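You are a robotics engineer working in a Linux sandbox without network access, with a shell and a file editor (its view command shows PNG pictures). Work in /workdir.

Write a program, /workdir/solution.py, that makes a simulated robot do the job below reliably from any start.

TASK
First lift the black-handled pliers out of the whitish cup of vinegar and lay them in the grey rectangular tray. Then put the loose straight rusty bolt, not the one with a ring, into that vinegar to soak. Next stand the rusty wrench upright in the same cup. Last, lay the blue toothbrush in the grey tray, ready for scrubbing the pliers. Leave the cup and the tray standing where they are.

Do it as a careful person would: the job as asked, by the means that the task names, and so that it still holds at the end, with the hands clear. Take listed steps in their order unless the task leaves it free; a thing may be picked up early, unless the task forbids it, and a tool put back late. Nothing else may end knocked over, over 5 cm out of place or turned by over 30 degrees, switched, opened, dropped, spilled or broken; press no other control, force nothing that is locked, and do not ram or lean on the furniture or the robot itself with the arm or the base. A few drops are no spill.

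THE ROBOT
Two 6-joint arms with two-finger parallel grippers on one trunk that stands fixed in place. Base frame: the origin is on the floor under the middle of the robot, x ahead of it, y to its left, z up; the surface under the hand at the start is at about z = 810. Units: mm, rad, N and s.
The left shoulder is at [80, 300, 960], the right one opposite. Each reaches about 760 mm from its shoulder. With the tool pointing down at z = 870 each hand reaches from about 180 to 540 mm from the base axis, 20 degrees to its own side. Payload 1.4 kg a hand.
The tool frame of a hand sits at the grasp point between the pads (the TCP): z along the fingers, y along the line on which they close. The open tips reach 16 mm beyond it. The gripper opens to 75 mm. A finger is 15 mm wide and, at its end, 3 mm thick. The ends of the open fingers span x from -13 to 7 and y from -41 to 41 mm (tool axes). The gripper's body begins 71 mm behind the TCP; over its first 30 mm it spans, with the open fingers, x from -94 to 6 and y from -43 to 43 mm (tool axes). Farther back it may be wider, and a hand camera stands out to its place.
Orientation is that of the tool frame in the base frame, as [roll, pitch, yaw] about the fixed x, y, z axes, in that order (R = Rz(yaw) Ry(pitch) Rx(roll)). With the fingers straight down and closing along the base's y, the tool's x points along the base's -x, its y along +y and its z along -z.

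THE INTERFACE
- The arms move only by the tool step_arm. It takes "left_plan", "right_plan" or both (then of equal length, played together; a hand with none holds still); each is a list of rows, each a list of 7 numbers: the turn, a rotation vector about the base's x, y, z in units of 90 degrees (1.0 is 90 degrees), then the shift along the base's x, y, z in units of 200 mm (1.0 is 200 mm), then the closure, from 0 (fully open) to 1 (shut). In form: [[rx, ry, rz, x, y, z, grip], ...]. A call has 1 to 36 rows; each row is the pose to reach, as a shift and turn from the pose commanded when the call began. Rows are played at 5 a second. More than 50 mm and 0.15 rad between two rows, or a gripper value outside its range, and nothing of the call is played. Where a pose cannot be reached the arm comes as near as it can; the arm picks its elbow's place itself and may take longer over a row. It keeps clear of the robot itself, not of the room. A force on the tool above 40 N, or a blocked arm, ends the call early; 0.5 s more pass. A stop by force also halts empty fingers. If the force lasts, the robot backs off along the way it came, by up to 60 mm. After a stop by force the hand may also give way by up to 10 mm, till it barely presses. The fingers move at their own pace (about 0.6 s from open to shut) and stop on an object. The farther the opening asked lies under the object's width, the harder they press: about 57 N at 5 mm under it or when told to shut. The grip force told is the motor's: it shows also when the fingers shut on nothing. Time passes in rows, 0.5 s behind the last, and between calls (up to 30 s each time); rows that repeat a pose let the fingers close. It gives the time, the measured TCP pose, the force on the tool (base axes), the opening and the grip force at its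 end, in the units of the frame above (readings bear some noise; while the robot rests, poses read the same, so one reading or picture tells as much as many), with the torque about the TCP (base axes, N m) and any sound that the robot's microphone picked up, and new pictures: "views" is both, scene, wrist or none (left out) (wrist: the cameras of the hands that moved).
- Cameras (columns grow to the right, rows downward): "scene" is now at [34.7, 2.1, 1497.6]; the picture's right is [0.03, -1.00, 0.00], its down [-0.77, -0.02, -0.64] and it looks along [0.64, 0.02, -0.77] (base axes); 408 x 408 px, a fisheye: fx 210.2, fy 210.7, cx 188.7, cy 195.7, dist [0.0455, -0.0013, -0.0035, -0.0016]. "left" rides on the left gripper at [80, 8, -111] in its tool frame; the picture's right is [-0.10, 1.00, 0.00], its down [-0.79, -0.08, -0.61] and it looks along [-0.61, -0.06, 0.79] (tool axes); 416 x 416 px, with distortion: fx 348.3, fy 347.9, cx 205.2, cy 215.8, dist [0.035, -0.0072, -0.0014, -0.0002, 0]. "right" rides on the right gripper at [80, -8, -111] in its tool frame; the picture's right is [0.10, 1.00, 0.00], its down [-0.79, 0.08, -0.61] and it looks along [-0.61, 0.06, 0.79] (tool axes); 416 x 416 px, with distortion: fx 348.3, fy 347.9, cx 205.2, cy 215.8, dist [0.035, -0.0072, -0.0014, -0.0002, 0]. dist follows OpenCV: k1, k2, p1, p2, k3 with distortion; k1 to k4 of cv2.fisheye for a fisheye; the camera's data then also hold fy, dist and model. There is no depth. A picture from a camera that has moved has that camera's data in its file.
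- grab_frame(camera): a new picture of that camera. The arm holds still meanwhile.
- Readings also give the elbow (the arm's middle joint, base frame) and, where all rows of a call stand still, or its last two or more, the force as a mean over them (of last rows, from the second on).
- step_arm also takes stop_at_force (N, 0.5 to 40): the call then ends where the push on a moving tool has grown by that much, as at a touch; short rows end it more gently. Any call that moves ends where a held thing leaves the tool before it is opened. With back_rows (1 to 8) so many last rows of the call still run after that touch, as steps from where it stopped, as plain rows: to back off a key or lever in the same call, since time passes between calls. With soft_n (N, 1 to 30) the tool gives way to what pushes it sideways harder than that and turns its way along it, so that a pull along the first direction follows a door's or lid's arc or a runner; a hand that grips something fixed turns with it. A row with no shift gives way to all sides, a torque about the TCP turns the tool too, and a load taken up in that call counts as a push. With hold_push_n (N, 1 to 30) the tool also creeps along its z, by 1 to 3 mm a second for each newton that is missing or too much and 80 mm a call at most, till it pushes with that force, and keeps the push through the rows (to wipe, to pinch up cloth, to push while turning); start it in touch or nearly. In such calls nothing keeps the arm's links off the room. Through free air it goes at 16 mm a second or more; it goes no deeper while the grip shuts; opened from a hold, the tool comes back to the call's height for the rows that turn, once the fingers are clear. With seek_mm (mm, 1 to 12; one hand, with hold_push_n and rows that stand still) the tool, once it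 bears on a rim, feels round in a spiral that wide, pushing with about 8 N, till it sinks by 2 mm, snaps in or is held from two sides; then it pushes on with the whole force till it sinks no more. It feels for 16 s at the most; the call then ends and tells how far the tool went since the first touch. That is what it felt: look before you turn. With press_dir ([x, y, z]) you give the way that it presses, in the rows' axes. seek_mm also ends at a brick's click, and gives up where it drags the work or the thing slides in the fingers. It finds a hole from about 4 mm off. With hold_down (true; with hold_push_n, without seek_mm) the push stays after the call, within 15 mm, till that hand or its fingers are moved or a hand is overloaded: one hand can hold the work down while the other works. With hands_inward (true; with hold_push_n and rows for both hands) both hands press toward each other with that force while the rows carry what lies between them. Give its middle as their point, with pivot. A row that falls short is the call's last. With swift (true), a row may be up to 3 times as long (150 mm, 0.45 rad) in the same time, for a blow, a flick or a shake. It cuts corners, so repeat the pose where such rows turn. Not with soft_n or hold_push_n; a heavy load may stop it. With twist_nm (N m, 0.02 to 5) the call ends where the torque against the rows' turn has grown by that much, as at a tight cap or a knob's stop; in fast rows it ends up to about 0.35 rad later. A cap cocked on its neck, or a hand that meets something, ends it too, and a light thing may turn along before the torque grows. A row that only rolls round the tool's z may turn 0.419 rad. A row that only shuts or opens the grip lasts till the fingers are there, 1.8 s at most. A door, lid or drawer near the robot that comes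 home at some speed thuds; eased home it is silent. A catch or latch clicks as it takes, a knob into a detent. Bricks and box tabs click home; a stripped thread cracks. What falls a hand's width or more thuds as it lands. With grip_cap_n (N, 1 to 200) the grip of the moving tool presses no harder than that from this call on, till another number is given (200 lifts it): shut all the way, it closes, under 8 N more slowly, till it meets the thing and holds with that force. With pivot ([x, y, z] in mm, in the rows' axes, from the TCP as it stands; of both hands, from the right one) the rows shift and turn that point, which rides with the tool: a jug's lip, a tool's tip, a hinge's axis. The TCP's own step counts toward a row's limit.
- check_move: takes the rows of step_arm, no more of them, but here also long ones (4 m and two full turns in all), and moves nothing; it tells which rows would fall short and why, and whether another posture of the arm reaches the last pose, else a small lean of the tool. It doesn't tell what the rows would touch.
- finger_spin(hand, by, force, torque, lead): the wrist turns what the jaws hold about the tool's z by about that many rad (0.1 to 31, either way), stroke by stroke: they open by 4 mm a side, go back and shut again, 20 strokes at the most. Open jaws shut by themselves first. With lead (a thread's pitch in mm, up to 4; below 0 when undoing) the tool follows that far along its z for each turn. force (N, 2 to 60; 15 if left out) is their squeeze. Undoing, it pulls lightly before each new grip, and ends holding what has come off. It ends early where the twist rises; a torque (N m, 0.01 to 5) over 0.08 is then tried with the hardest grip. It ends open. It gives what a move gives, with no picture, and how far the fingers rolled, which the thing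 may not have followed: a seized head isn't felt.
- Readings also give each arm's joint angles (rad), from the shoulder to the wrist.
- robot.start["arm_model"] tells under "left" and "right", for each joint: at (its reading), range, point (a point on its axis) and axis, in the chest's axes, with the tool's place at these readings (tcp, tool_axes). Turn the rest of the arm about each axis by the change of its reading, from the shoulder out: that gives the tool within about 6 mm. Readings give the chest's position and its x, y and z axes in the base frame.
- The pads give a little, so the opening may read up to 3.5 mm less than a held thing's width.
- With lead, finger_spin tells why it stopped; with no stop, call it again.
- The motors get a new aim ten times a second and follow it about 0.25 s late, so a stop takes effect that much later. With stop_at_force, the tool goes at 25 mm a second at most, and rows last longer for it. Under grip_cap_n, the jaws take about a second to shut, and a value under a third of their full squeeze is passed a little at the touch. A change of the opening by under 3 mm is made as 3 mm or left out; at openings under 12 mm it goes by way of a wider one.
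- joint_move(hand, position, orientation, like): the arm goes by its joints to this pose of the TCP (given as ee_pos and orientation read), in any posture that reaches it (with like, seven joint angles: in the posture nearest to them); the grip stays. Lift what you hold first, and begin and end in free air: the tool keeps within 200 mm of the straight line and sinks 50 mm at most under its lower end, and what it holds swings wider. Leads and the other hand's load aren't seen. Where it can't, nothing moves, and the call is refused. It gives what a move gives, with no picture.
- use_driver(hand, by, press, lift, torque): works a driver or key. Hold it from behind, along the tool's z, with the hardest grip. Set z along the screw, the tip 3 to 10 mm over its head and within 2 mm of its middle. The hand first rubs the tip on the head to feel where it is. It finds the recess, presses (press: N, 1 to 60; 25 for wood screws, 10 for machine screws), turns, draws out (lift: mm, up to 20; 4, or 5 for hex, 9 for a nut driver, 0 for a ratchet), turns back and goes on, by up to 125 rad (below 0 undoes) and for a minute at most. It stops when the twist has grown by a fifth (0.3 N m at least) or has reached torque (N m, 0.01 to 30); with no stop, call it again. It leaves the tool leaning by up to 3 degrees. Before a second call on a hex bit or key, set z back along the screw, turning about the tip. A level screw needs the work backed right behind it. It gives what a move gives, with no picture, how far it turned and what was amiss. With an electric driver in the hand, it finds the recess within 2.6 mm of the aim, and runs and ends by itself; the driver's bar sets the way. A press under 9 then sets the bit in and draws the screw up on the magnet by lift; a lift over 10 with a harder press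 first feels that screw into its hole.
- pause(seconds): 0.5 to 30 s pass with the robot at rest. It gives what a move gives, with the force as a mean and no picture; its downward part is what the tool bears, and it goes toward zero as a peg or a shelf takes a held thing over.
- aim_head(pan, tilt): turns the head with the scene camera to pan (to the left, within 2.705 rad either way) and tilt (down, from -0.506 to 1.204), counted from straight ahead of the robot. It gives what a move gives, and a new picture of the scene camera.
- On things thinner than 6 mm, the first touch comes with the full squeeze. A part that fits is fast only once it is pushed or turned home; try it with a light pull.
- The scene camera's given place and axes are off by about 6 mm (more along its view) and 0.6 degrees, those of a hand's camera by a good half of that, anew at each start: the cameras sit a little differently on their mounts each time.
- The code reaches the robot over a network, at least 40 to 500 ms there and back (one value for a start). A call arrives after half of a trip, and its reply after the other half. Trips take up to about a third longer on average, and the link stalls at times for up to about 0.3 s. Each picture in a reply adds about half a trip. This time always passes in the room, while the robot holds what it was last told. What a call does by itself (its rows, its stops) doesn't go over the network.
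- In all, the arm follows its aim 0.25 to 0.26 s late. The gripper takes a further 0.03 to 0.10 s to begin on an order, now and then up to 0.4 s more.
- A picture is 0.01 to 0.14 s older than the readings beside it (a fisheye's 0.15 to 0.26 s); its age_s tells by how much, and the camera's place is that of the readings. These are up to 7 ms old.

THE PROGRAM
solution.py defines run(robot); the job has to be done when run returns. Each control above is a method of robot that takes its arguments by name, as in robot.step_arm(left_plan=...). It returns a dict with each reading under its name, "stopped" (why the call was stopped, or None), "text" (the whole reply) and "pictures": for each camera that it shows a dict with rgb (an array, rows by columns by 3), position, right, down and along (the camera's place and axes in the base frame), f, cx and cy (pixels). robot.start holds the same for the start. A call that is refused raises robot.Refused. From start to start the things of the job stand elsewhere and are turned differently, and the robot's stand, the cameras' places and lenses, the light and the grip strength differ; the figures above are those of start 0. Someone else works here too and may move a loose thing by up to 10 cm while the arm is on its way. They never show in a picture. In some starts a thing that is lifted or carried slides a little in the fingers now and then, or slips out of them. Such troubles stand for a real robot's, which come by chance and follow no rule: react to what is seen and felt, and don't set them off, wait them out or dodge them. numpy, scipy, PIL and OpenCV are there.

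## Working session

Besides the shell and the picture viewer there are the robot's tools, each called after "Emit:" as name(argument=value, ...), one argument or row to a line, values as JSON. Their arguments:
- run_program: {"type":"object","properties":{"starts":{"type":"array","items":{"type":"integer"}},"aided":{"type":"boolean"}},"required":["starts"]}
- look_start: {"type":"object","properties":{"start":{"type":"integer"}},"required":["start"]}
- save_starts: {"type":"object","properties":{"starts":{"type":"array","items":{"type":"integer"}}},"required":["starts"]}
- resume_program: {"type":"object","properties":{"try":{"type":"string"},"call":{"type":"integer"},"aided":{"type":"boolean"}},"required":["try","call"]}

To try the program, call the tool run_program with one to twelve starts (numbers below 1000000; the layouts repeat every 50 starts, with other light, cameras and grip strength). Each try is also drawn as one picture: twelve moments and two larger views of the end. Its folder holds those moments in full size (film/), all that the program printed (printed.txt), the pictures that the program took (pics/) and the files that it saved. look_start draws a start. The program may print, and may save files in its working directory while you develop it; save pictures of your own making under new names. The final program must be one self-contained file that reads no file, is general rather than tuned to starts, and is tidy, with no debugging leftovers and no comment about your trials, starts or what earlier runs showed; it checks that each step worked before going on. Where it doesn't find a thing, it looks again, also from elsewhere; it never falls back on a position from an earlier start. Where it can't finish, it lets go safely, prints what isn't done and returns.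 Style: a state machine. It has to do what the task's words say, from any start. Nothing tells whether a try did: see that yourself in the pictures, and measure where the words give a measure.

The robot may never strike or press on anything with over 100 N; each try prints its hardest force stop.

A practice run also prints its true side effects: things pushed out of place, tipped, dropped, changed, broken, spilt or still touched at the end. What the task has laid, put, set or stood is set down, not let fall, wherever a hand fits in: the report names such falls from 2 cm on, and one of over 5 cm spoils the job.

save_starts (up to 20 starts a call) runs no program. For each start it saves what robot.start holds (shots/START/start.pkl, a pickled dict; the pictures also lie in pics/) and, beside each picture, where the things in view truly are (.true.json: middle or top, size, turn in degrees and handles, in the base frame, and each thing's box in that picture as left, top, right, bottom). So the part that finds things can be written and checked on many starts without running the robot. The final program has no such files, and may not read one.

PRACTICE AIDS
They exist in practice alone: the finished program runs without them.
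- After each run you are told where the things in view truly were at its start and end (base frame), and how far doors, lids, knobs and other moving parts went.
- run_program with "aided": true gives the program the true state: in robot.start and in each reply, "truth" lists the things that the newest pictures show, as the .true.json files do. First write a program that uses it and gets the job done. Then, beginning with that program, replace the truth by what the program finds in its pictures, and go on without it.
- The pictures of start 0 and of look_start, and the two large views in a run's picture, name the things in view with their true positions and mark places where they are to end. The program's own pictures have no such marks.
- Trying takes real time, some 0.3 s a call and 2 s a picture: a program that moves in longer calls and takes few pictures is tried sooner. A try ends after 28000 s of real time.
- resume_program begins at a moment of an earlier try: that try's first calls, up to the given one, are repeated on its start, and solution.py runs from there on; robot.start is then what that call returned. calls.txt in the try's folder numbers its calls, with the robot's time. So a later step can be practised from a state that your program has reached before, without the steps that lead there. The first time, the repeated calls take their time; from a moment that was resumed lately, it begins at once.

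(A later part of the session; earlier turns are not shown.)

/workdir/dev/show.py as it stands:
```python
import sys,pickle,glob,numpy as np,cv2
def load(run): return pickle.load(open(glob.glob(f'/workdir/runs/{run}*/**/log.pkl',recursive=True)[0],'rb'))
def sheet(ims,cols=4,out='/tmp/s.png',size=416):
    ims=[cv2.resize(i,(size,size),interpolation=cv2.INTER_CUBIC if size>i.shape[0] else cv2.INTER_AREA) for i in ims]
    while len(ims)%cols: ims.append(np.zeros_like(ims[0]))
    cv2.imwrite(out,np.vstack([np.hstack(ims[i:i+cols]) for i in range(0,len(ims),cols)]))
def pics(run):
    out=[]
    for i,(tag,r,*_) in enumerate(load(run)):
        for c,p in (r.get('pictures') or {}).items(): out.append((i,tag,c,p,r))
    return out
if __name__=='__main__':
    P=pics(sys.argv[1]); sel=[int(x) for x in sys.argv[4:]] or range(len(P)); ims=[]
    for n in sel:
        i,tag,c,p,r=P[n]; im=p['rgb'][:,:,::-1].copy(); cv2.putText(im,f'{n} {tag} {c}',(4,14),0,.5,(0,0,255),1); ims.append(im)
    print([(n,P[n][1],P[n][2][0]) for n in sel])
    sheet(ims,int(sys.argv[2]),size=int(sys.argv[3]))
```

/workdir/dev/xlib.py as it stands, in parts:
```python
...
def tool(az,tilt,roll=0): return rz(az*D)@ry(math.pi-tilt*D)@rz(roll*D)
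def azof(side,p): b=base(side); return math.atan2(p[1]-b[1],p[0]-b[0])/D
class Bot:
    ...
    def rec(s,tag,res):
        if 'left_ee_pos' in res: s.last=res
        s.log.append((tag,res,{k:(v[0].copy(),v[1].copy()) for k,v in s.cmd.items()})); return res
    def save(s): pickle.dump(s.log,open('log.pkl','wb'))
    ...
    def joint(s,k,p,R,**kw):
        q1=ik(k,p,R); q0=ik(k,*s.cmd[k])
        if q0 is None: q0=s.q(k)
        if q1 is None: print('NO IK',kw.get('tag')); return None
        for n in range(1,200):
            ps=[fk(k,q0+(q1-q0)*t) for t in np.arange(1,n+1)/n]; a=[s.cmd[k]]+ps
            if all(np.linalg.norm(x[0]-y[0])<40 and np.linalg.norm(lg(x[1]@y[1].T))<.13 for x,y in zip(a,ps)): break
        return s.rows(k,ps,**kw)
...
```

View /tmp/s.png

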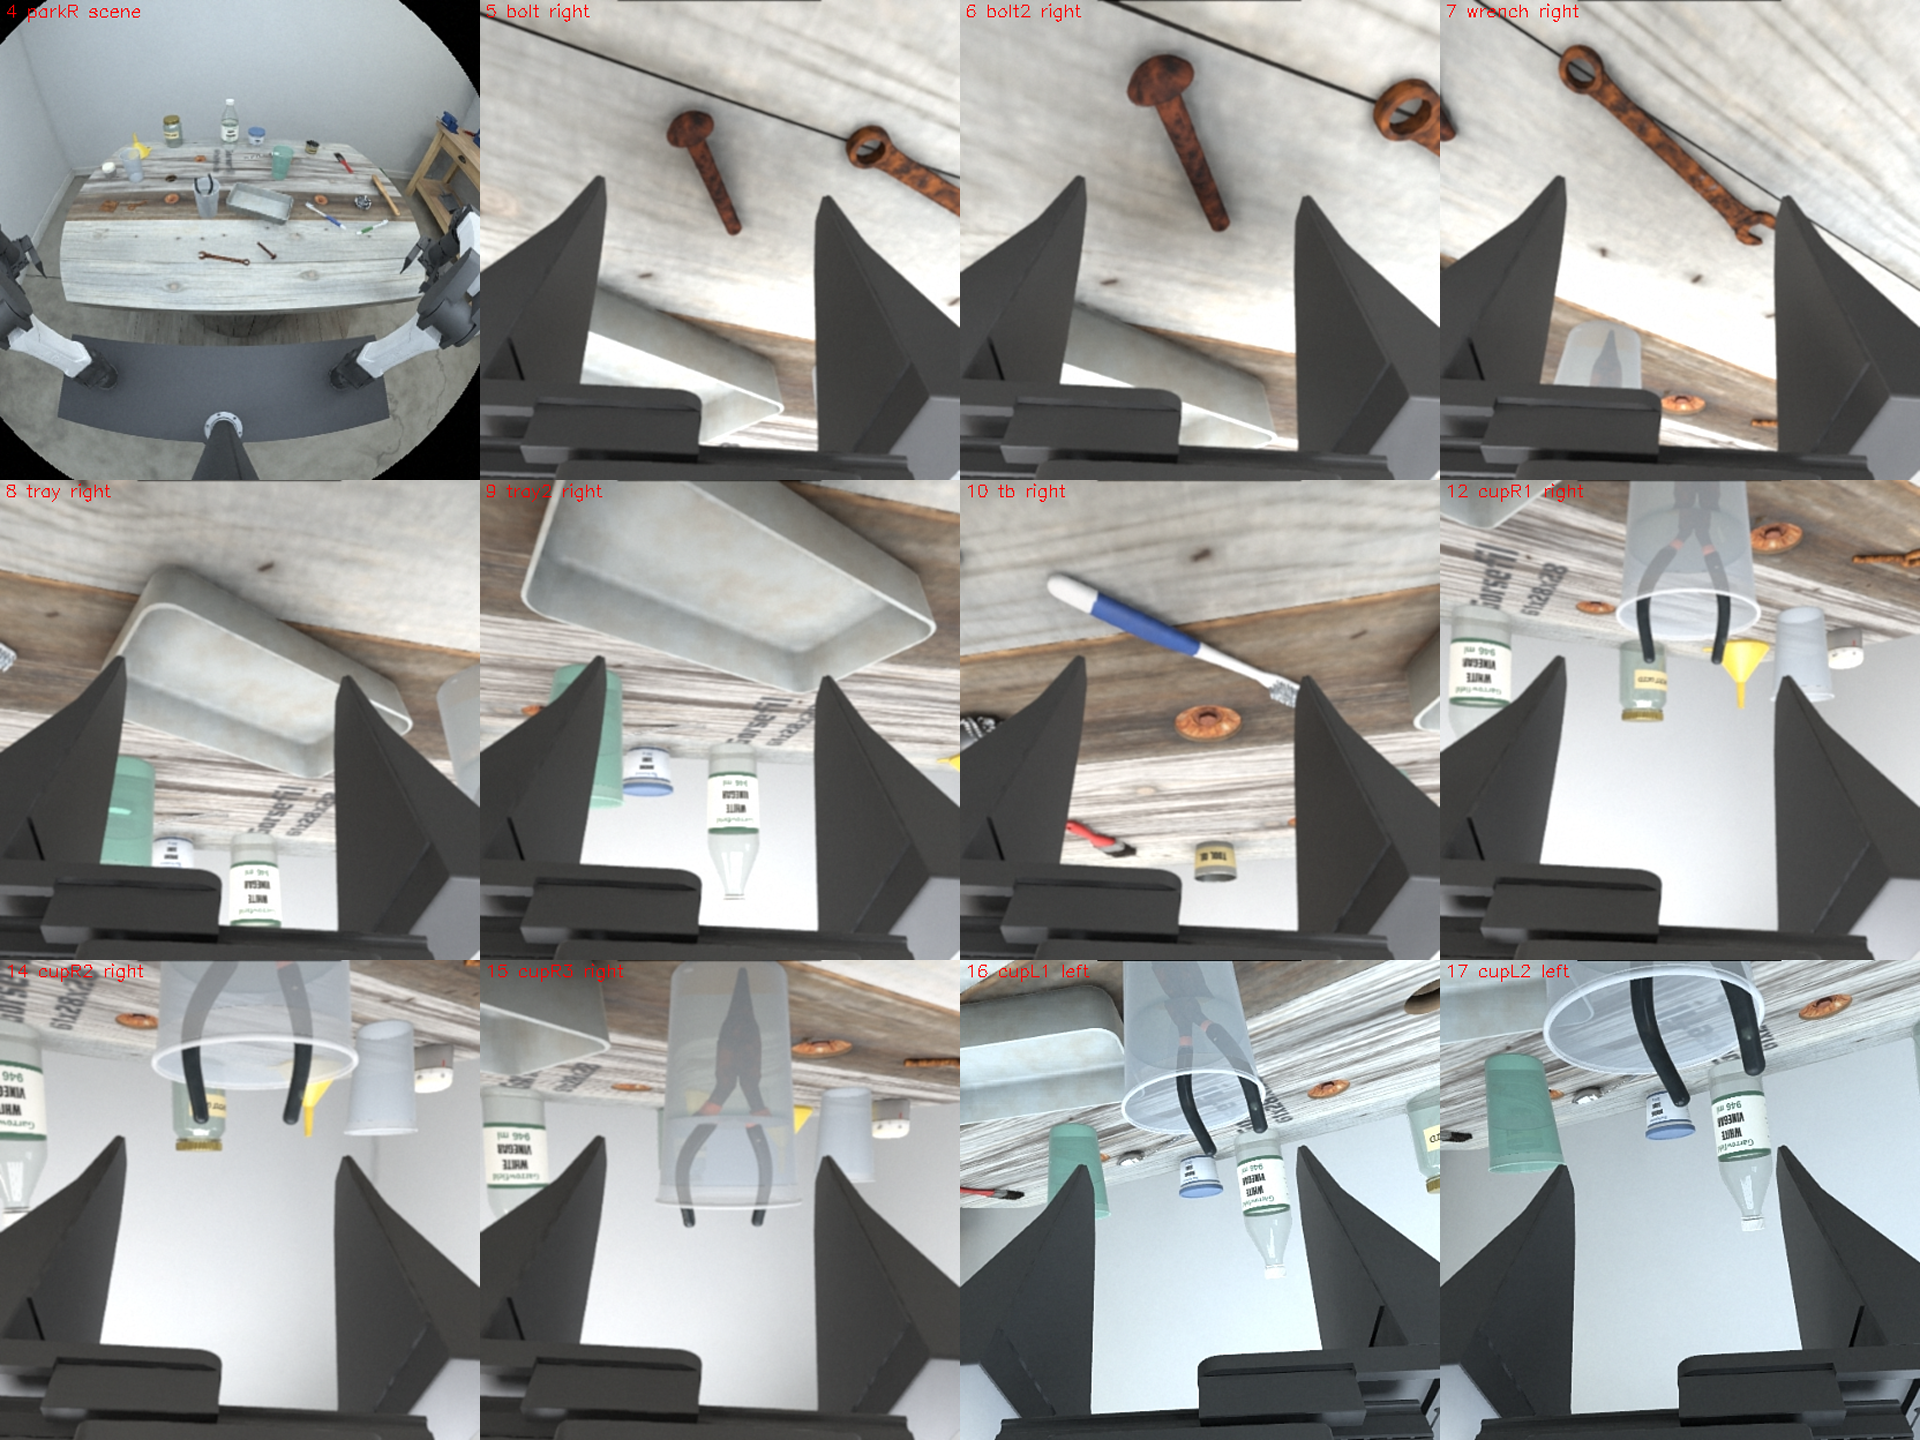

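```bash
cd /workdir; python3 dev/show.py 004 3 600 18 19 20 21 22 23; python3 dev/show.py 004 3 600 18 19 20 21 22 23 >/dev/null
```

```text
[(18, 'cupL3', 'l'), (19, 'eye', 'l'), (20, 'seeL', 's'), (21, 'seeL', 'r'), (22, 'seeL shut', 'r'), (23, 'shutL', 'l')]
```

View /tmp/s.png

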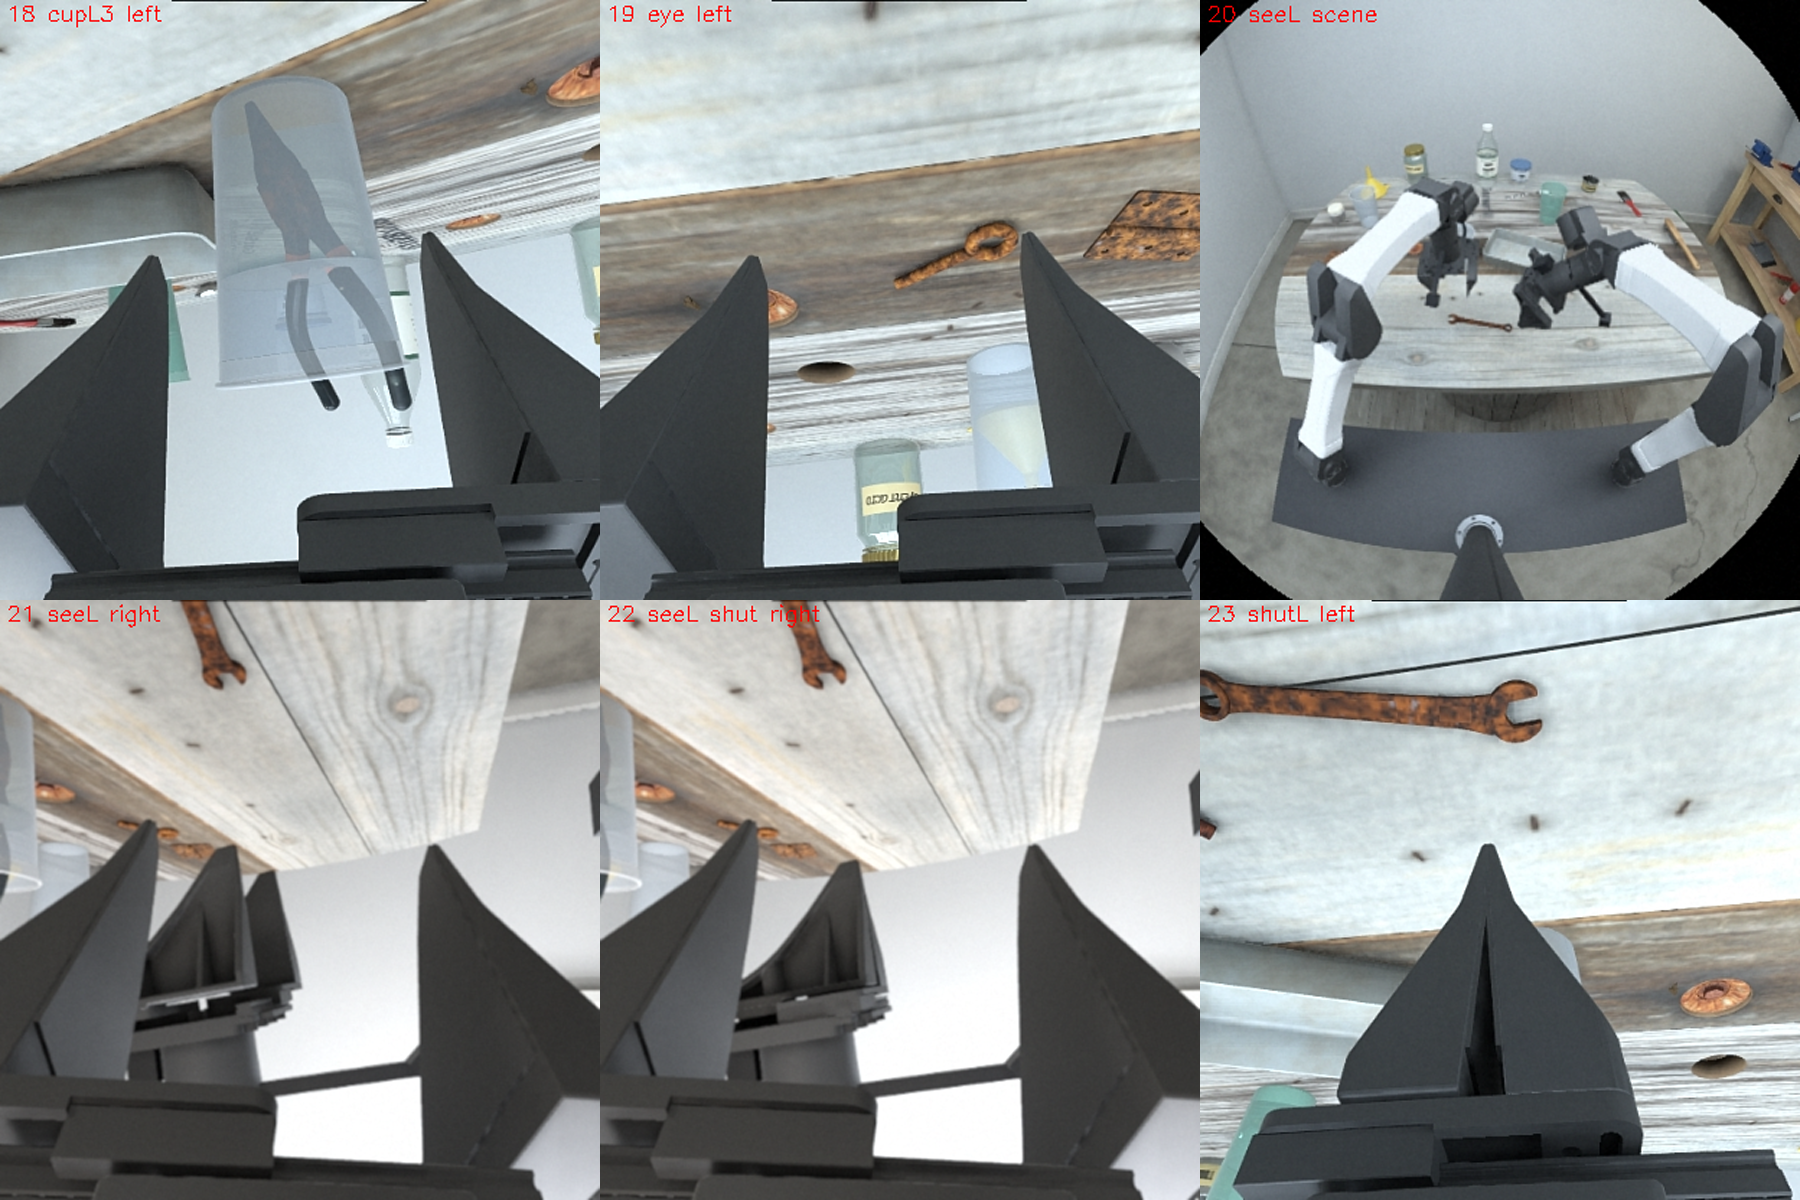

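```bash
cd /workdir/dev && cat > cam.py <<'E'
from xlib import *
class Cam:
    def __init__(s,p):
        s.rgb=p['rgb']; s.t=np.array(p['position'],float); R=np.array([p['right'],p['down'],p['along']],float).T
        u,_,v=np.linalg.svd(R); s.R=u@v
        s.K=np.array([[p['f'],0,p['cx']],[0,p.get('fy',p['f']),p['cy']],[0,0,1.]]); s.d=np.array(p['dist'],float); s.fish=p.get('model')=='fisheye'
    def proj(s,P):
        P=np.asarray(P,float); X=((P.reshape(-1,3)-s.t)@s.R).reshape(-1,1,3)
        f=cv2.fisheye.projectPoints if s.fish else cv2.projectPoints
        return f(X,np.zeros(3),np.zeros(3),s.K,s.d)[0].reshape(P.shape[:-1]+(2,))
    def norm(s,uv):
        uv=np.asarray(uv,float).reshape(-1,1,2)
        n=(cv2.fisheye.undistortPoints if s.fish else cv2.undistortPoints)(uv,s.K,s.d).reshape(-1,2)
        return np.c_[n,np.ones(len(n))]
    def rays(s,uv): return s.norm(uv)@s.R.T
    def onz(s,uv,z): r=s.rays(uv); return s.t+r*((z-s.t[2])/r[:,2:3])
E
cat > a1.py <<'E'
from cam import *; from show import *
P=pics('004')
i,tag,c,p,r=P[23]; C=Cam(p)
pos=np.array(r['left_ee_pos']) if 'left_ee_pos' in r else None
print(r.keys())
R=Rot.from_euler('xyz',r['left_orientation']).as_matrix()
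C.t=(C.t-pos)@R; C.R=R.T@C.R; print(C.t,C.R.T)
g=cv2.cvtColor(C.rgb,cv2.COLOR_RGB2GRAY)
for row in list(range(168,240,6))+list(range(240,350,12)):
    xs=np.where(g[row,60:330]<85)[0]+60
    if len(xs)==0: continue
    ra=C.rays([[xs[0]-.5,row],[xs[-1]+.5,row]]); X=C.t+ra*((6.5-C.t[0])/ra[:,:1]); print(row,X.ravel())
print(C.proj([[0,0,0],[7,0,16],[0,0,16],[-13,0,16]]))
i,tag,c,p,r=P[22]; C=Cam(p)
pos=np.array(r['left_ee_pos']); R=Rot.from_euler('xyz',r['left_orientation']).as_matrix()
C.t=(C.t-pos)@R; C.R=R.T@C.R; print(C.t)
im=cv2.resize(C.rgb[150:360,60:320,::-1],None,fx=4,fy=4,interpolation=cv2.INTER_CUBIC); im=(255*(im/255.)**.6).astype(np.uint8)
for x in range(-100,101,20):
  for z in range(-120,21,20):
    u=(C.proj([x,0,z])-[60,150]+.5)*4; cv2.circle(im,tuple(int(a) for a in u),4 if x==z==0 else 2,(0,0,255),-1)
cv2.imwrite('/tmp/s.png',im)
E
python3 a1.py
```

```text
dict_keys(['stopped', 'text', 'taken', 'truth', 'pictures'])Traceback (most recent call last):
  File "/workdir/dev/a1.py", line 6, in <module>
    R=Rot.from_euler('xyz',r['left_orientation']).as_matrix()
                           ~^^^^^^^^^^^^^^^^^^^^
KeyError: 'left_orientation'
```

View /tmp/s.png

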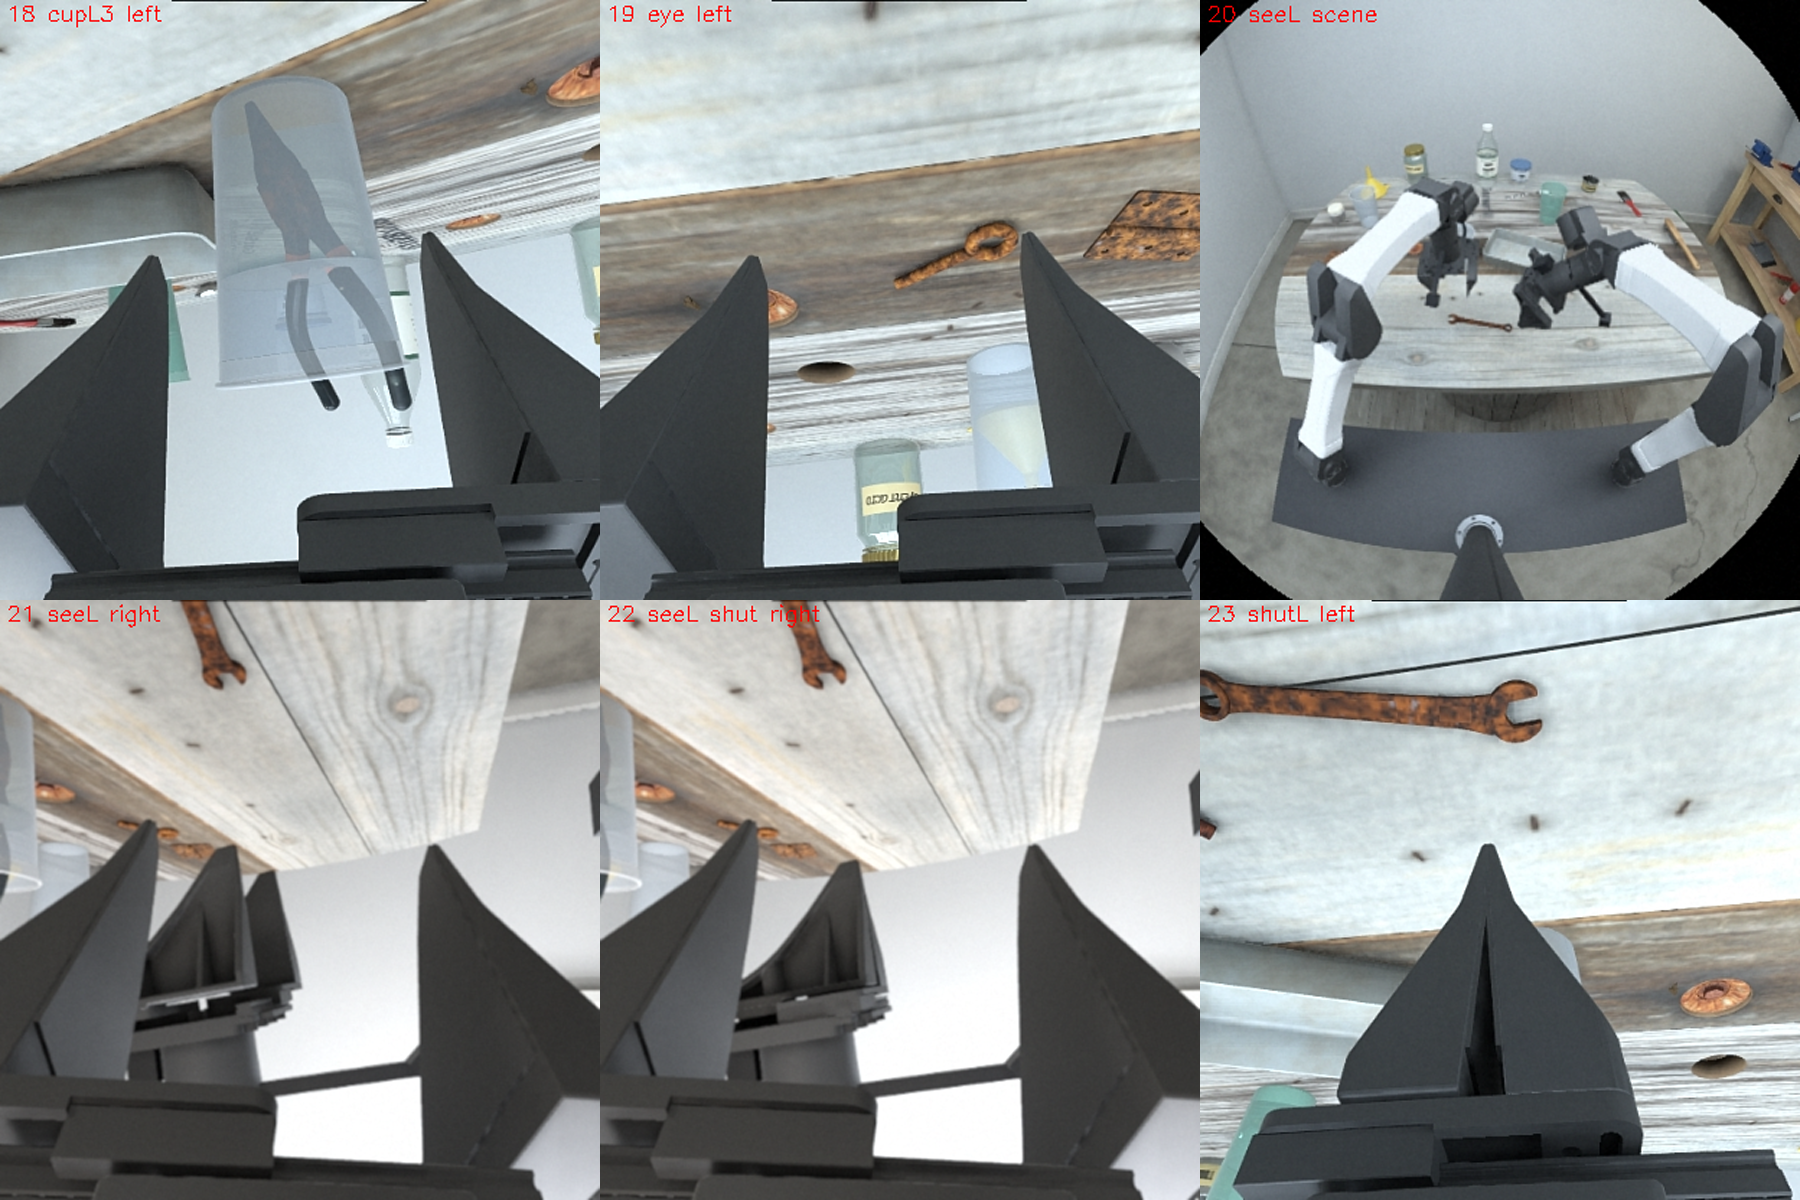

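```bash
cd /workdir/dev && python3 - <<'E'
s=open('show.py').read()
s=s.replace("""    out=[]
    for i,(tag,r,*_) in enumerate(load(run)):
        for c,p in (r.get('pictures') or {}).items(): out.append((i,tag,c,p,r))""","""    out=[]; last={}
    for i,(tag,r,*_) in enumerate(load(run)):
        last={**last,**r}
        for c,p in (r.get('pictures') or {}).items(): out.append((i,tag,c,p,last))""")
open('show.py','w').write(s)
E
rm /tmp/s.png; python3 a1.py | tail -n +2
```

```text
[  80.04    7.6  -110.38] [[-0.1   1.   -0.  ]
 [-0.79 -0.08 -0.61]
 [-0.61 -0.06  0.79]]
174 [ 6.5  -4.12 14.09  6.5   0.44 13.33]
180 [ 6.5  -4.83  9.53  6.5   1.24  8.56]
186 [ 6.5  -5.49  5.19  6.5   1.99  4.04]
192 [ 6.5  -6.13  1.05  6.5   3.09 -0.32]
198 [ 6.5  -7.12 -2.85  6.5   3.76 -4.4 ]
204 [ 6.5  -7.69 -6.62  6.5   4.4  -8.29]
210 [  6.5   -8.24 -10.23   6.5    5.37 -12.04]
216 [  6.5   -9.47 -13.59   6.5    6.97 -15.71]
222 [  6.5  -11.01 -16.77   6.5    8.16 -19.16]
228 [  6.5  -12.14 -19.87   6.5    9.62 -22.49]
234 [  6.5  -13.56 -22.81   6.5   11.02 -25.67]
240 [  6.5  -48.7  -21.82   6.5   12.35 -28.7 ]
252 [  6.5  -30.55 -29.59   6.5   14.55 -34.36]
264 [  6.5  -19.31 -36.01   6.5   16.85 -39.57]
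276 [  6.5  -20.96 -40.69   6.5   18.7  -44.35]
288 [  6.5  -22.8  -45.02   6.5   20.4  -48.77]
300 [  6.5  -24.51 -49.08   6.5   21.48 -52.82]
312 [  6.5  -26.11 -52.87   6.5   22.   -56.55]
324 [  6.5  -26.56 -56.51   6.5   22.02 -60.  ]
336 [  6.5  -26.46 -59.96   6.5   22.04 -63.24]
348 [  6.5  -25.38 -63.27   6.5   22.06 -66.28]
[[205.06 205.94]
 [203.32 169.74]
 [204.97 183.94]
 [207.8  208.24]]
[  89.9  -290.88  -46.61]
```

View /tmp/s.png

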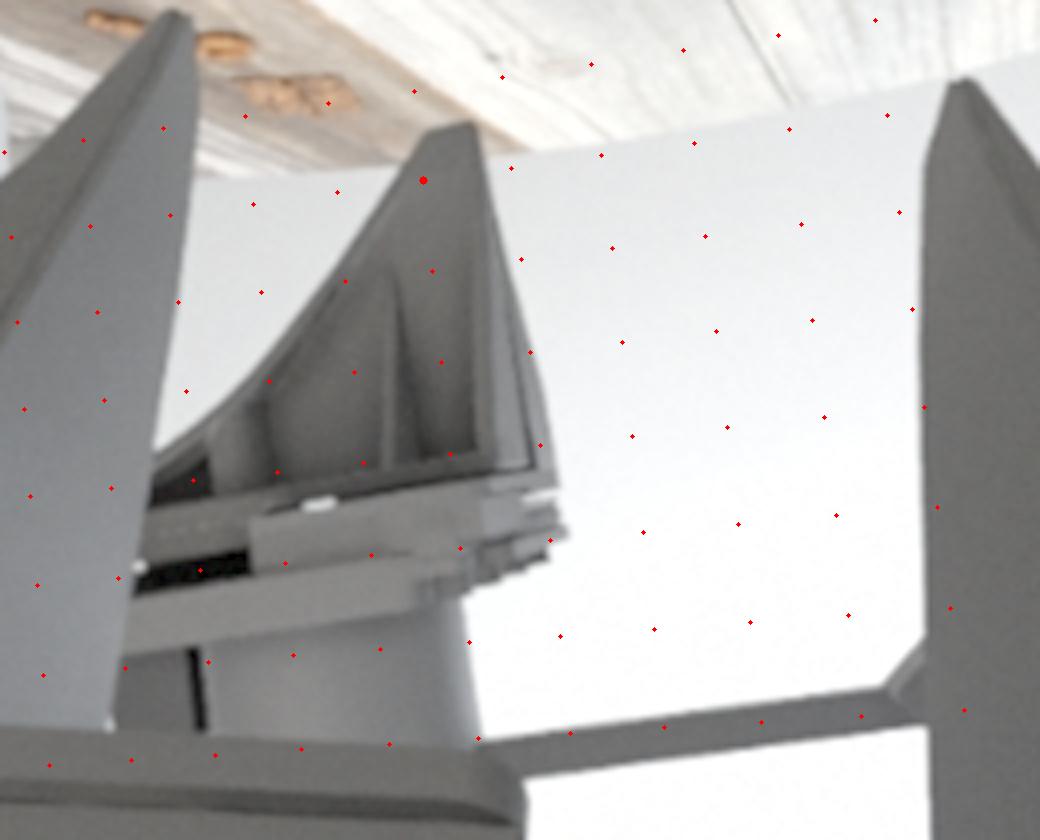

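```bash
cd /workdir && cat > solution.py <<'E'
import sys; sys.path.insert(0,'/workdir/dev')
from xlib import *
def run(robot):
    b=Bot(robot)
    try:
        b.rec('head',robot.aim_head(pan=0.0,tilt=0.9))
        b.joint('left',[250,520,1000],tool(50,10),tag='parkL')
        b.joint('right',[250,-520,1000],tool(-50,10),tag='parkR',views='scene')
        for k,sg in (('right',-1),('left',1)):
            L=[((400,300,960),0,0),((400,300,880),0,0),((420,150,940),0,0),((420,150,880),0,60),((420,150,880),0,110),((420,150,880),0,-60),((420,150,880),0,-110),
               ((380,0,930),0,0),((420,-60,930),10,0),((480,0,900),20,0),((500,0,990),30,0),((540,30,1020),45,0),((540,30,1020),45,90),((540,30,1020),45,-90),((520,200,960),20,0),((600,250,930),35,0),((600,250,930),35,90),((330,200,900),-15,0),((400,300,960),0,0)]
            for p,t,r in L:
                p=[p[0],p[1]*sg,p[2]]
                b.joint(k,p,tool(azof(k,p),t,r),tag=f'{t},{r}',views='wrist')
            b.joint(k,[250,520*sg,1000],tool(50*sg,10),tag='park')
    finally:
        b.save()
E
```

```text
(no output)
```

Emit:
run_program(
  starts=[0,50,100],
  aided=true,
)

```text
start 0: the program ran to its end; ended at 101 s after 39 calls; force stops 0; side effects: none; picture: runs/005_start0/film.png
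truly, at the start (base frame, mm): long-nose pliers middle [678.0, 54.0, 889.0], turned -155.0 degrees; soaking tray middle [692.0, -139.0, 832.0], turned 69.0 degrees; coach bolt middle [487.0, -144.0, 822.0], turned 37.0 degrees; fish print cup middle [667.0, 60.0, 877.0], turned -90.0 degrees; old wrench middle [457.0, 0.0, 814.0], turned 79.0 degrees; blue toothbrush middle [647.0, -404.0, 818.0], turned 46.0 degrees; eye bolt middle [707.0, 350.0, 814.0], turned -60.0 degrees; green toothbrush middle [590.0, -600.0, 818.0], turned -70.0 degrees
truly, at the end (base frame, mm): long-nose pliers middle [678.0, 54.0, 889.0], turned -155.0 degrees; soaking tray middle [692.0, -139.0, 832.0], turned 69.0 degrees; coach bolt middle [487.0, -144.0, 822.0], turned 37.0 degrees; fish print cup middle [667.0, 60.0, 877.0], turned -90.0 degrees; old wrench middle [457.0, 0.0, 814.0], turned 79.0 degrees; blue toothbrush middle [647.0, -404.0, 818.0], turned 46.0 degrees; green toothbrush middle [590.0, -600.0, 818.0], turned -70.0 degrees
truly, parts that move: pliers handle turns from 0 (shut) to 42 (open) degrees: -0 at the start, -0 to -0 on the way, -0 at the end; dial turns from 0 (shut) to 355 (open) degrees: 0 at the start, 0 to 0 on the way, 0 at the end
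 397.  -299.6  954.9] dp=[-3.   0.4 -5.1] dR=[-0.09  0.86 -0.09] F=[-6.0, 0.6, -3.8] op=75.0 gf=0.1 
park         t=53.5 right p=[ 250.2 -521.4  998.5] dp=[ 0.2 -1.4 -1.5] dR=[0.05 0.61 0.45] F=[3.0, -3.7, 2.6] op=75.0 gf=0.1 
0,0          t=55.8 left p=[397.8 299.3 962.7] dp=[-2.2 -0.7  2.7] dR=[-0.09 -0.4   0.38] F=[-5.8, -0.4, -0.5] op=75.0 gf=0.1 
0,0          t=57.0 left p=[400.1 299.3 884.5] dp=[ 0.1 -0.7  4.5] dR=[-0.15 -0.92  0.43] F=[1.7, -0.6, 2.6] op=75.0 gf=0.0 
0,0          t=58.7 left p=[419.3 150.5 942.4] dp=[-0.7  0.5  2.4] dR=[-0.39 -0.4   0.24] F=[-5.4, 3.2, -2.0] op=75.0 gf=0.1 
0,60         t=61.2 left p=[419.  151.1 876.5] dp=[-1.   1.1 -3.5] dR=[0.47 0.85 0.31] F=[4.0, -2.4, 0.1] op=75.0 gf=0.2 
0,110        t=63.2 left p=[420.9 151.6 877.1] dp=[ 0.9  1.6 -2.9] dR=[0.28 0.56 0.4 ] F=[6.6, -3.9, -0.5] op=75.0 gf=0.1 
0,-60        t=68.5 left p=[418.9 148.4 881.8] dp=[-1.1 -1.6  1.8] dR=[-0.09 -0.22 -0.39] F=[-5.2, 0.4, 0.8] op=75.0 gf=0.1 
0,-110       t=70.7 left p=[419.5 149.3 876.1] dp=[-0.5 -0.7 -3.9] dR=[ 0.04  0.72 -0.49] F=[-0.2, 0.4, -1.0] op=75.0 gf=0.1 
NO IK 0,0
NO IK 10,0
20,0         t=74.8 left p=[480.5   0.4 903.6] dp=[0.5 0.4 3.6] dR=[-0.23 -0.18  0.52] F=[-9.9, 7.7, -1.9] op=75.0 gf=0.0 
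30,0         t=76.0 left p=[499.4   0.2 983.6] dp=[-0.6  0.2 -6.4] dR=[ 0.42  0.66 -0.02] F=[-7.8, 5.1, -4.8] op=75.0 gf=0.0 
45,0         t=77.3 left p=[ 540.5   29.  1013.7] dp=[ 0.5 -1.  -6.3] dR=[ 0.67  0.9  -0.1 ] F=[7.0, -4.4, 2.9] op=75.0 gf=0.1 
45,90        t=80.6 left p=[ 541.8   30.9 1014.3] dp=[ 1.8  0.9 -5.7] dR=[0.03 0.89 0.43] F=[4.5, -2.1, 1.2] op=75.0 gf=0.1 
45,-90       t=86.2 left p=[ 539.2   28.9 1014.2] dp=[-0.8 -1.1 -5.8] dR=[ 0.54  0.6  -0.16] F=[-0.5, 0.0, -0.8] op=75.0 gf=0.0 
20,0         t=89.1 left p=[520.4 198.4 963.6] dp=[ 0.4 -1.6  3.6] dR=[-0.48 -0.3   0.05] F=[3.1, -0.6, 1.2] op=75.0 gf=0.1 
35,0         t=90.4 left p=[601. 250. 937.] dp=[1. 0. 7.] dR=[-0.12 -0.46 -0.18] F=[6.3, -0.8, 1.5] op=75.0 gf=0.1 
35,90        t=93.7 left p=[600.8 251.6 923.6] dp=[ 0.8  1.6 -6.4] dR=[-0.22  0.73  0.26] F=[7.1, -1.6, 0.3] op=75.0 gf=0.1 
-15,0        t=97.1 left p=[332.9 203.  898.1] dp=[ 2.9  3.  -1.9] dR=[ 0.25  0.1  -0.22] F=[-1.7, 1.5, -1.0] op=75.0 gf=0.0 
0,0          t=98.6 left p=[398.2 301.1 953.7] dp=[-1.8  1.1 -6.3] dR=[ 0.09  0.97 -0.21] F=[-3.2, -0.5, -2.3] op=75.0 gf=0.0 
park         t=100.9 left p=[ 249.5  520.2 1000.6] dp=[-0.5  0.2  0.6] dR=[-0.21  0.59 -0.52] F=[4.5, 4.1, 2.8] op=75.0 gf=0.1

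start 50: the program ran to its end; ended at 112 s after 39 calls; force stops 0; side effects: none; picture: runs/005_start50/film.png
truly, at the start (base frame, mm): long-nose pliers middle [678.0, 54.0, 889.0], turned -155.0 degrees; soaking tray middle [692.0, -139.0, 832.0], turned 69.0 degrees; coach bolt middle [487.0, -144.0, 822.0], turned 37.0 degrees; fish print cup middle [667.0, 60.0, 877.0], turned -90.0 degrees; old wrench middle [457.0, 0.0, 814.0], turned 79.0 degrees; soak cup top [667.0, 60.0, 814.0], turned -90.0 degrees; blue toothbrush middle [647.0, -404.0, 818.0], turned 46.0 degrees; eye bolt middle [707.0, 350.0, 814.0], turned -60.0 degrees; green toothbrush middle [590.0, -600.0, 818.0], turned -70.0 degrees; pliers handle middle [669.0, 78.0, 893.0], turned to -0.0 degrees (shut 0.0, open 42.0)
truly, at the end (base frame, mm): long-nose pliers middle [678.0, 54.0, 889.0], turned -155.0 degrees; soaking tray middle [692.0, -139.0, 832.0], turned 69.0 degrees; coach bolt middle [487.0, -144.0, 822.0], turned 37.0 degrees; fish print cup middle [667.0, 60.0, 877.0], turned -90.0 degrees; old wrench middle [457.0, 0.0, 814.0], turned 79.0 degrees; blue toothbrush middle [647.0, -404.0, 818.0], turned 46.0 degrees; green toothbrush middle [590.0, -600.0, 818.0], turned -70.0 degrees
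truly, parts that move: pliers handle turns from 0 (shut) to 42 (open) degrees: -0 at the start, -0 to -0 on the way, -0 at the end; dial turns from 0 (shut) to 355 (open) degrees: 0 at the start, 0 to 0 on the way, 0 at the end
dp=[-1.4  0.8 -3.7] dR=[-0.09  0.69  0.21] F=[5.5, 0.5, -0.7] op=74.9 gf=0.0 
park         t=59.7 right p=[ 250.8 -519.8  998.7] dp=[ 0.8  0.2 -1.3] dR=[-0.05  0.37  0.46] F=[0.4, -0.1, -0.2] op=74.9 gf=0.1 
0,0          t=62.2 left p=[399.8 299.4 961.6] dp=[-0.2 -0.6  1.6] dR=[-0.09 -0.4   0.43] F=[-8.9, -0.8, -3.1] op=74.9 gf=0.1 
0,0          t=63.8 left p=[403.2 298.7 886.3] dp=[ 3.2 -1.3  6.3] dR=[-0.09 -0.8   0.26] F=[1.9, 0.4, 2.3] op=74.9 gf=0.1 
0,0          t=65.7 left p=[418.4 150.2 942.6] dp=[-1.6  0.2  2.6] dR=[-0.08 -0.28  0.3 ] F=[-7.8, 2.8, -3.3] op=74.9 gf=0.1 
0,60         t=68.5 left p=[419.4 153.5 875.8] dp=[-0.6  3.5 -4.2] dR=[0.32 0.66 0.71] F=[-0.6, 0.4, 0.0] op=74.9 gf=0.1 
0,110        t=70.8 left p=[420.5 151.9 877. ] dp=[ 0.5  1.9 -3. ] dR=[0.36 0.65 0.63] F=[4.5, -1.4, -0.3] op=74.9 gf=0.0 
0,-60        t=76.4 left p=[420.2 149.3 882.2] dp=[ 0.2 -0.7  2.2] dR=[-0.13 -0.46 -0.39] F=[4.1, -1.9, 1.4] op=74.9 gf=0.0 
0,-110       t=78.8 left p=[418.1 149.3 876.4] dp=[-1.9 -0.7 -3.6] dR=[ 0.15  0.71 -0.54] F=[-0.5, 1.0, -0.2] op=74.9 gf=0.1 
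NO IK 0,0
NO IK 10,0
20,0         t=83.2 left p=[480.4   1.4 903.5] dp=[0.4 1.4 3.5] dR=[-0.23 -0.18  0.64] F=[-8.7, 5.7, -1.7] op=74.9 gf=0.1 
30,0         t=84.8 left p=[498.9  -1.7 979.7] dp=[ -1.1  -1.7 -10.3] dR=[ 0.44  0.78 -0.17] F=[-4.8, 3.4, -4.0] op=74.9 gf=0.1 
45,0         t=86.4 left p=[ 538.8   27.7 1013.9] dp=[-1.2 -2.3 -6.1] dR=[ 0.49  0.74 -0.06] F=[9.6, -6.5, 4.8] op=74.9 gf=0.0 
45,90        t=90.0 left p=[ 540.6   30.  1013.8] dp=[ 0.6  0.  -6.2] dR=[-0.12  0.84  0.26] F=[4.5, -2.5, -0.9] op=74.9 gf=0.0 
45,-90       t=96.0 left p=[ 538.9   29.  1013. ] dp=[-1.1 -1.  -7. ] dR=[ 0.44  0.66 -0.16] F=[1.5, -0.5, 0.1] op=74.9 gf=0.0 
20,0         t=99.1 left p=[519.5 197.5 963.3] dp=[-0.5 -2.5  3.3] dR=[-0.25 -0.24  0.01] F=[-11.0, 2.3, -4.4] op=74.9 gf=0.1 
35,0         t=100.8 left p=[600.  249.4 936.2] dp=[ 0.  -0.6  6.2] dR=[-0.22 -0.56 -0.02] F=[-5.4, -0.1, 0.5] op=74.9 gf=0.2 
35,90        t=104.3 left p=[599.9 250.7 923.3] dp=[-0.1  0.7 -6.7] dR=[-0.16  0.83  0.32] F=[-1.6, 0.8, -1.0] op=74.9 gf=0.0 
-15,0        t=107.9 left p=[330.7 200.8 897.3] dp=[ 0.7  0.8 -2.7] dR=[ 0.33  0.01 -0.25] F=[7.9, -1.6, -0.4] op=74.9 gf=0.0 
0,0          t=109.7 left p=[396.7 299.1 955.1] dp=[-3.3 -0.9 -4.9] dR=[ 0.21  0.97 -0.09] F=[-3.5, -0.5, -2.8] op=74.9 gf=0.1 
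park         t=112.3 left p=[249.1 521.1 998.9] dp=[-0.9  1.1 -1.1] dR=[-0.32  0.38 -0.16] F=[5.0, 5.1, 2.1] op=74.9 gf=0.0

start 100: the program ran to its end; ended at 100 s after 39 calls; force stops 0; side effects: none; picture: runs/005_start100/film.png
truly, at the start (base frame, mm): long-nose pliers middle [678.0, 54.0, 889.0], turned -155.0 degrees; soaking tray middle [692.0, -139.0, 832.0], turned 69.0 degrees; coach bolt middle [487.0, -144.0, 822.0], turned 37.0 degrees; fish print cup middle [667.0, 60.0, 877.0], turned -90.0 degrees; old wrench middle [457.0, 0.0, 814.0], turned 79.0 degrees; blue toothbrush middle [647.0, -404.0, 818.0], turned 46.0 degrees; eye bolt middle [707.0, 350.0, 814.0], turned -60.0 degrees; green toothbrush middle [590.0, -600.0, 818.0], turned -70.0 degrees; pliers handle middle [669.0, 78.0, 893.0], turned to -0.0 degrees (shut 0.0, open 42.0)
truly, at the end (base frame, mm): long-nose pliers middle [678.0, 54.0, 889.0], turned -155.0 degrees; soaking tray middle [692.0, -139.0, 832.0], turned 69.0 degrees; coach bolt middle [541.0, -125.0, 822.0], turned 37.0 degrees; fish print cup middle [667.0, 60.0, 877.0], turned -90.0 degrees; old wrench middle [457.0, 0.0, 814.0], turned 79.0 degrees; blue toothbrush middle [647.0, -404.0, 818.0], turned 46.0 degrees; green toothbrush middle [590.0, -600.0, 818.0], turned -70.0 degrees
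truly, parts that move: pliers handle turns from 0 (shut) to 42 (open) degrees: -0 at the start, -0 to -0 on the way, -0 at the end; dial turns from 0 (shut) to 355 (open) degrees: 0 at the start, 0 to 0 on the way, 0 at the end
.4  953.5] dp=[-1.  -1.4 -6.5] dR=[-0.21  0.92 -0.03] F=[-3.2, 0.8, -2.4] op=75.0 gf=0.0 
park         t=53.4 right p=[ 248.8 -522.2  998.6] dp=[-1.2 -2.2 -1.4] dR=[0.22 0.67 0.11] F=[0.9, -0.6, 0.3] op=75.0 gf=0.0 
0,0          t=55.6 left p=[399.2 298.9 960.9] dp=[-0.8 -1.1  0.9] dR=[-0.21 -0.12  0.49] F=[-5.0, 0.5, -2.5] op=75.0 gf=0.0 
0,0          t=56.8 left p=[400.9 299.5 883.9] dp=[ 0.9 -0.5  3.9] dR=[-0.2  -1.03  0.2 ] F=[1.1, -0.6, 2.5] op=75.0 gf=0.0 
0,0          t=58.6 left p=[420.  149.8 941.5] dp=[ 0.  -0.2  1.5] dR=[-0.24 -0.34  0.41] F=[-9.6, 5.2, -3.0] op=75.0 gf=0.1 
0,60         t=61.0 left p=[420.5 149.7 878.2] dp=[ 0.5 -0.3 -1.8] dR=[0.16 0.52 0.6 ] F=[6.1, -2.5, 0.5] op=75.0 gf=0.0 
0,110        t=63.1 left p=[419.8 150.5 877.1] dp=[-0.2  0.5 -2.9] dR=[0.23 0.85 0.52] F=[4.4, -2.0, 0.5] op=75.0 gf=0.0 
0,-60        t=68.3 left p=[418.7 148.7 882.5] dp=[-1.3 -1.3  2.5] dR=[-0.16 -0.41 -0.79] F=[-2.7, 1.4, -0.1] op=75.0 gf=0.1 
0,-110       t=70.4 left p=[418.9 148.1 876. ] dp=[-1.1 -1.9 -4. ] dR=[ 0.21  0.71 -0.48] F=[3.6, -2.1, -0.9] op=75.0 gf=0.0 
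NO IK 0,0
NO IK 10,0
20,0         t=74.4 left p=[480.3   1.3 904.9] dp=[0.3 1.3 4.9] dR=[-0.16 -0.37  0.36] F=[-2.1, 2.2, -0.1] op=75.0 gf=0.1 
30,0         t=75.7 left p=[499.4  -1.8 982.5] dp=[-0.6 -1.8 -7.5] dR=[ 0.57  0.69 -0.08] F=[-5.6, 3.7, -3.1] op=75.0 gf=0.1 
45,0         t=77.0 left p=[ 539.7   28.  1014.5] dp=[-0.3 -2.  -5.5] dR=[ 0.46  0.69 -0.18] F=[10.8, -5.5, 3.2] op=75.0 gf=0.2 
45,90        t=80.2 left p=[ 541.6   30.6 1013.9] dp=[ 1.6  0.6 -6.1] dR=[-0.06  0.94  0.15] F=[-0.9, 1.0, -0.9] op=75.0 gf=0.0 
45,-90       t=85.8 left p=[ 538.1   29.  1012.8] dp=[-1.9 -1.  -7.2] dR=[ 0.65  0.67 -0.45] F=[-2.8, 0.4, -2.4] op=75.0 gf=0.1 
20,0         t=88.8 left p=[518.9 197.6 963.7] dp=[-1.1 -2.4  3.7] dR=[-0.53 -0.53  0.1 ] F=[-10.6, 2.2, -3.7] op=75.0 gf=0.2 
35,0         t=90.0 left p=[599.6 248.7 935.9] dp=[-0.4 -1.3  5.9] dR=[-0.29 -0.27 -0.08] F=[-7.7, 0.6, -0.3] op=75.0 gf=0.2 
35,90        t=93.3 left p=[600.4 250.5 924.2] dp=[ 0.4  0.5 -5.8] dR=[-0.16  0.72  0.2 ] F=[4.5, -0.6, 0.8] op=75.0 gf=0.0 
-15,0        t=96.5 left p=[332.3 201.5 897.2] dp=[ 2.3  1.5 -2.8] dR=[ 0.38  0.3  -0.23] F=[4.3, -0.7, -1.3] op=75.0 gf=0.0 
0,0          t=98.0 left p=[399.7 300.1 954.9] dp=[-0.3  0.1 -5.1] dR=[ 0.21  1.03 -0.32] F=[0.3, 0.0, -1.4] op=75.0 gf=0.0 
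park         t=100.2 left p=[249.5 521.3 999. ] dp=[-0.5  1.3 -1. ] dR=[-0.32  0.38 -0.28] F=[1.7, 1.3, 0.8] op=75.0 gf=0.0
```

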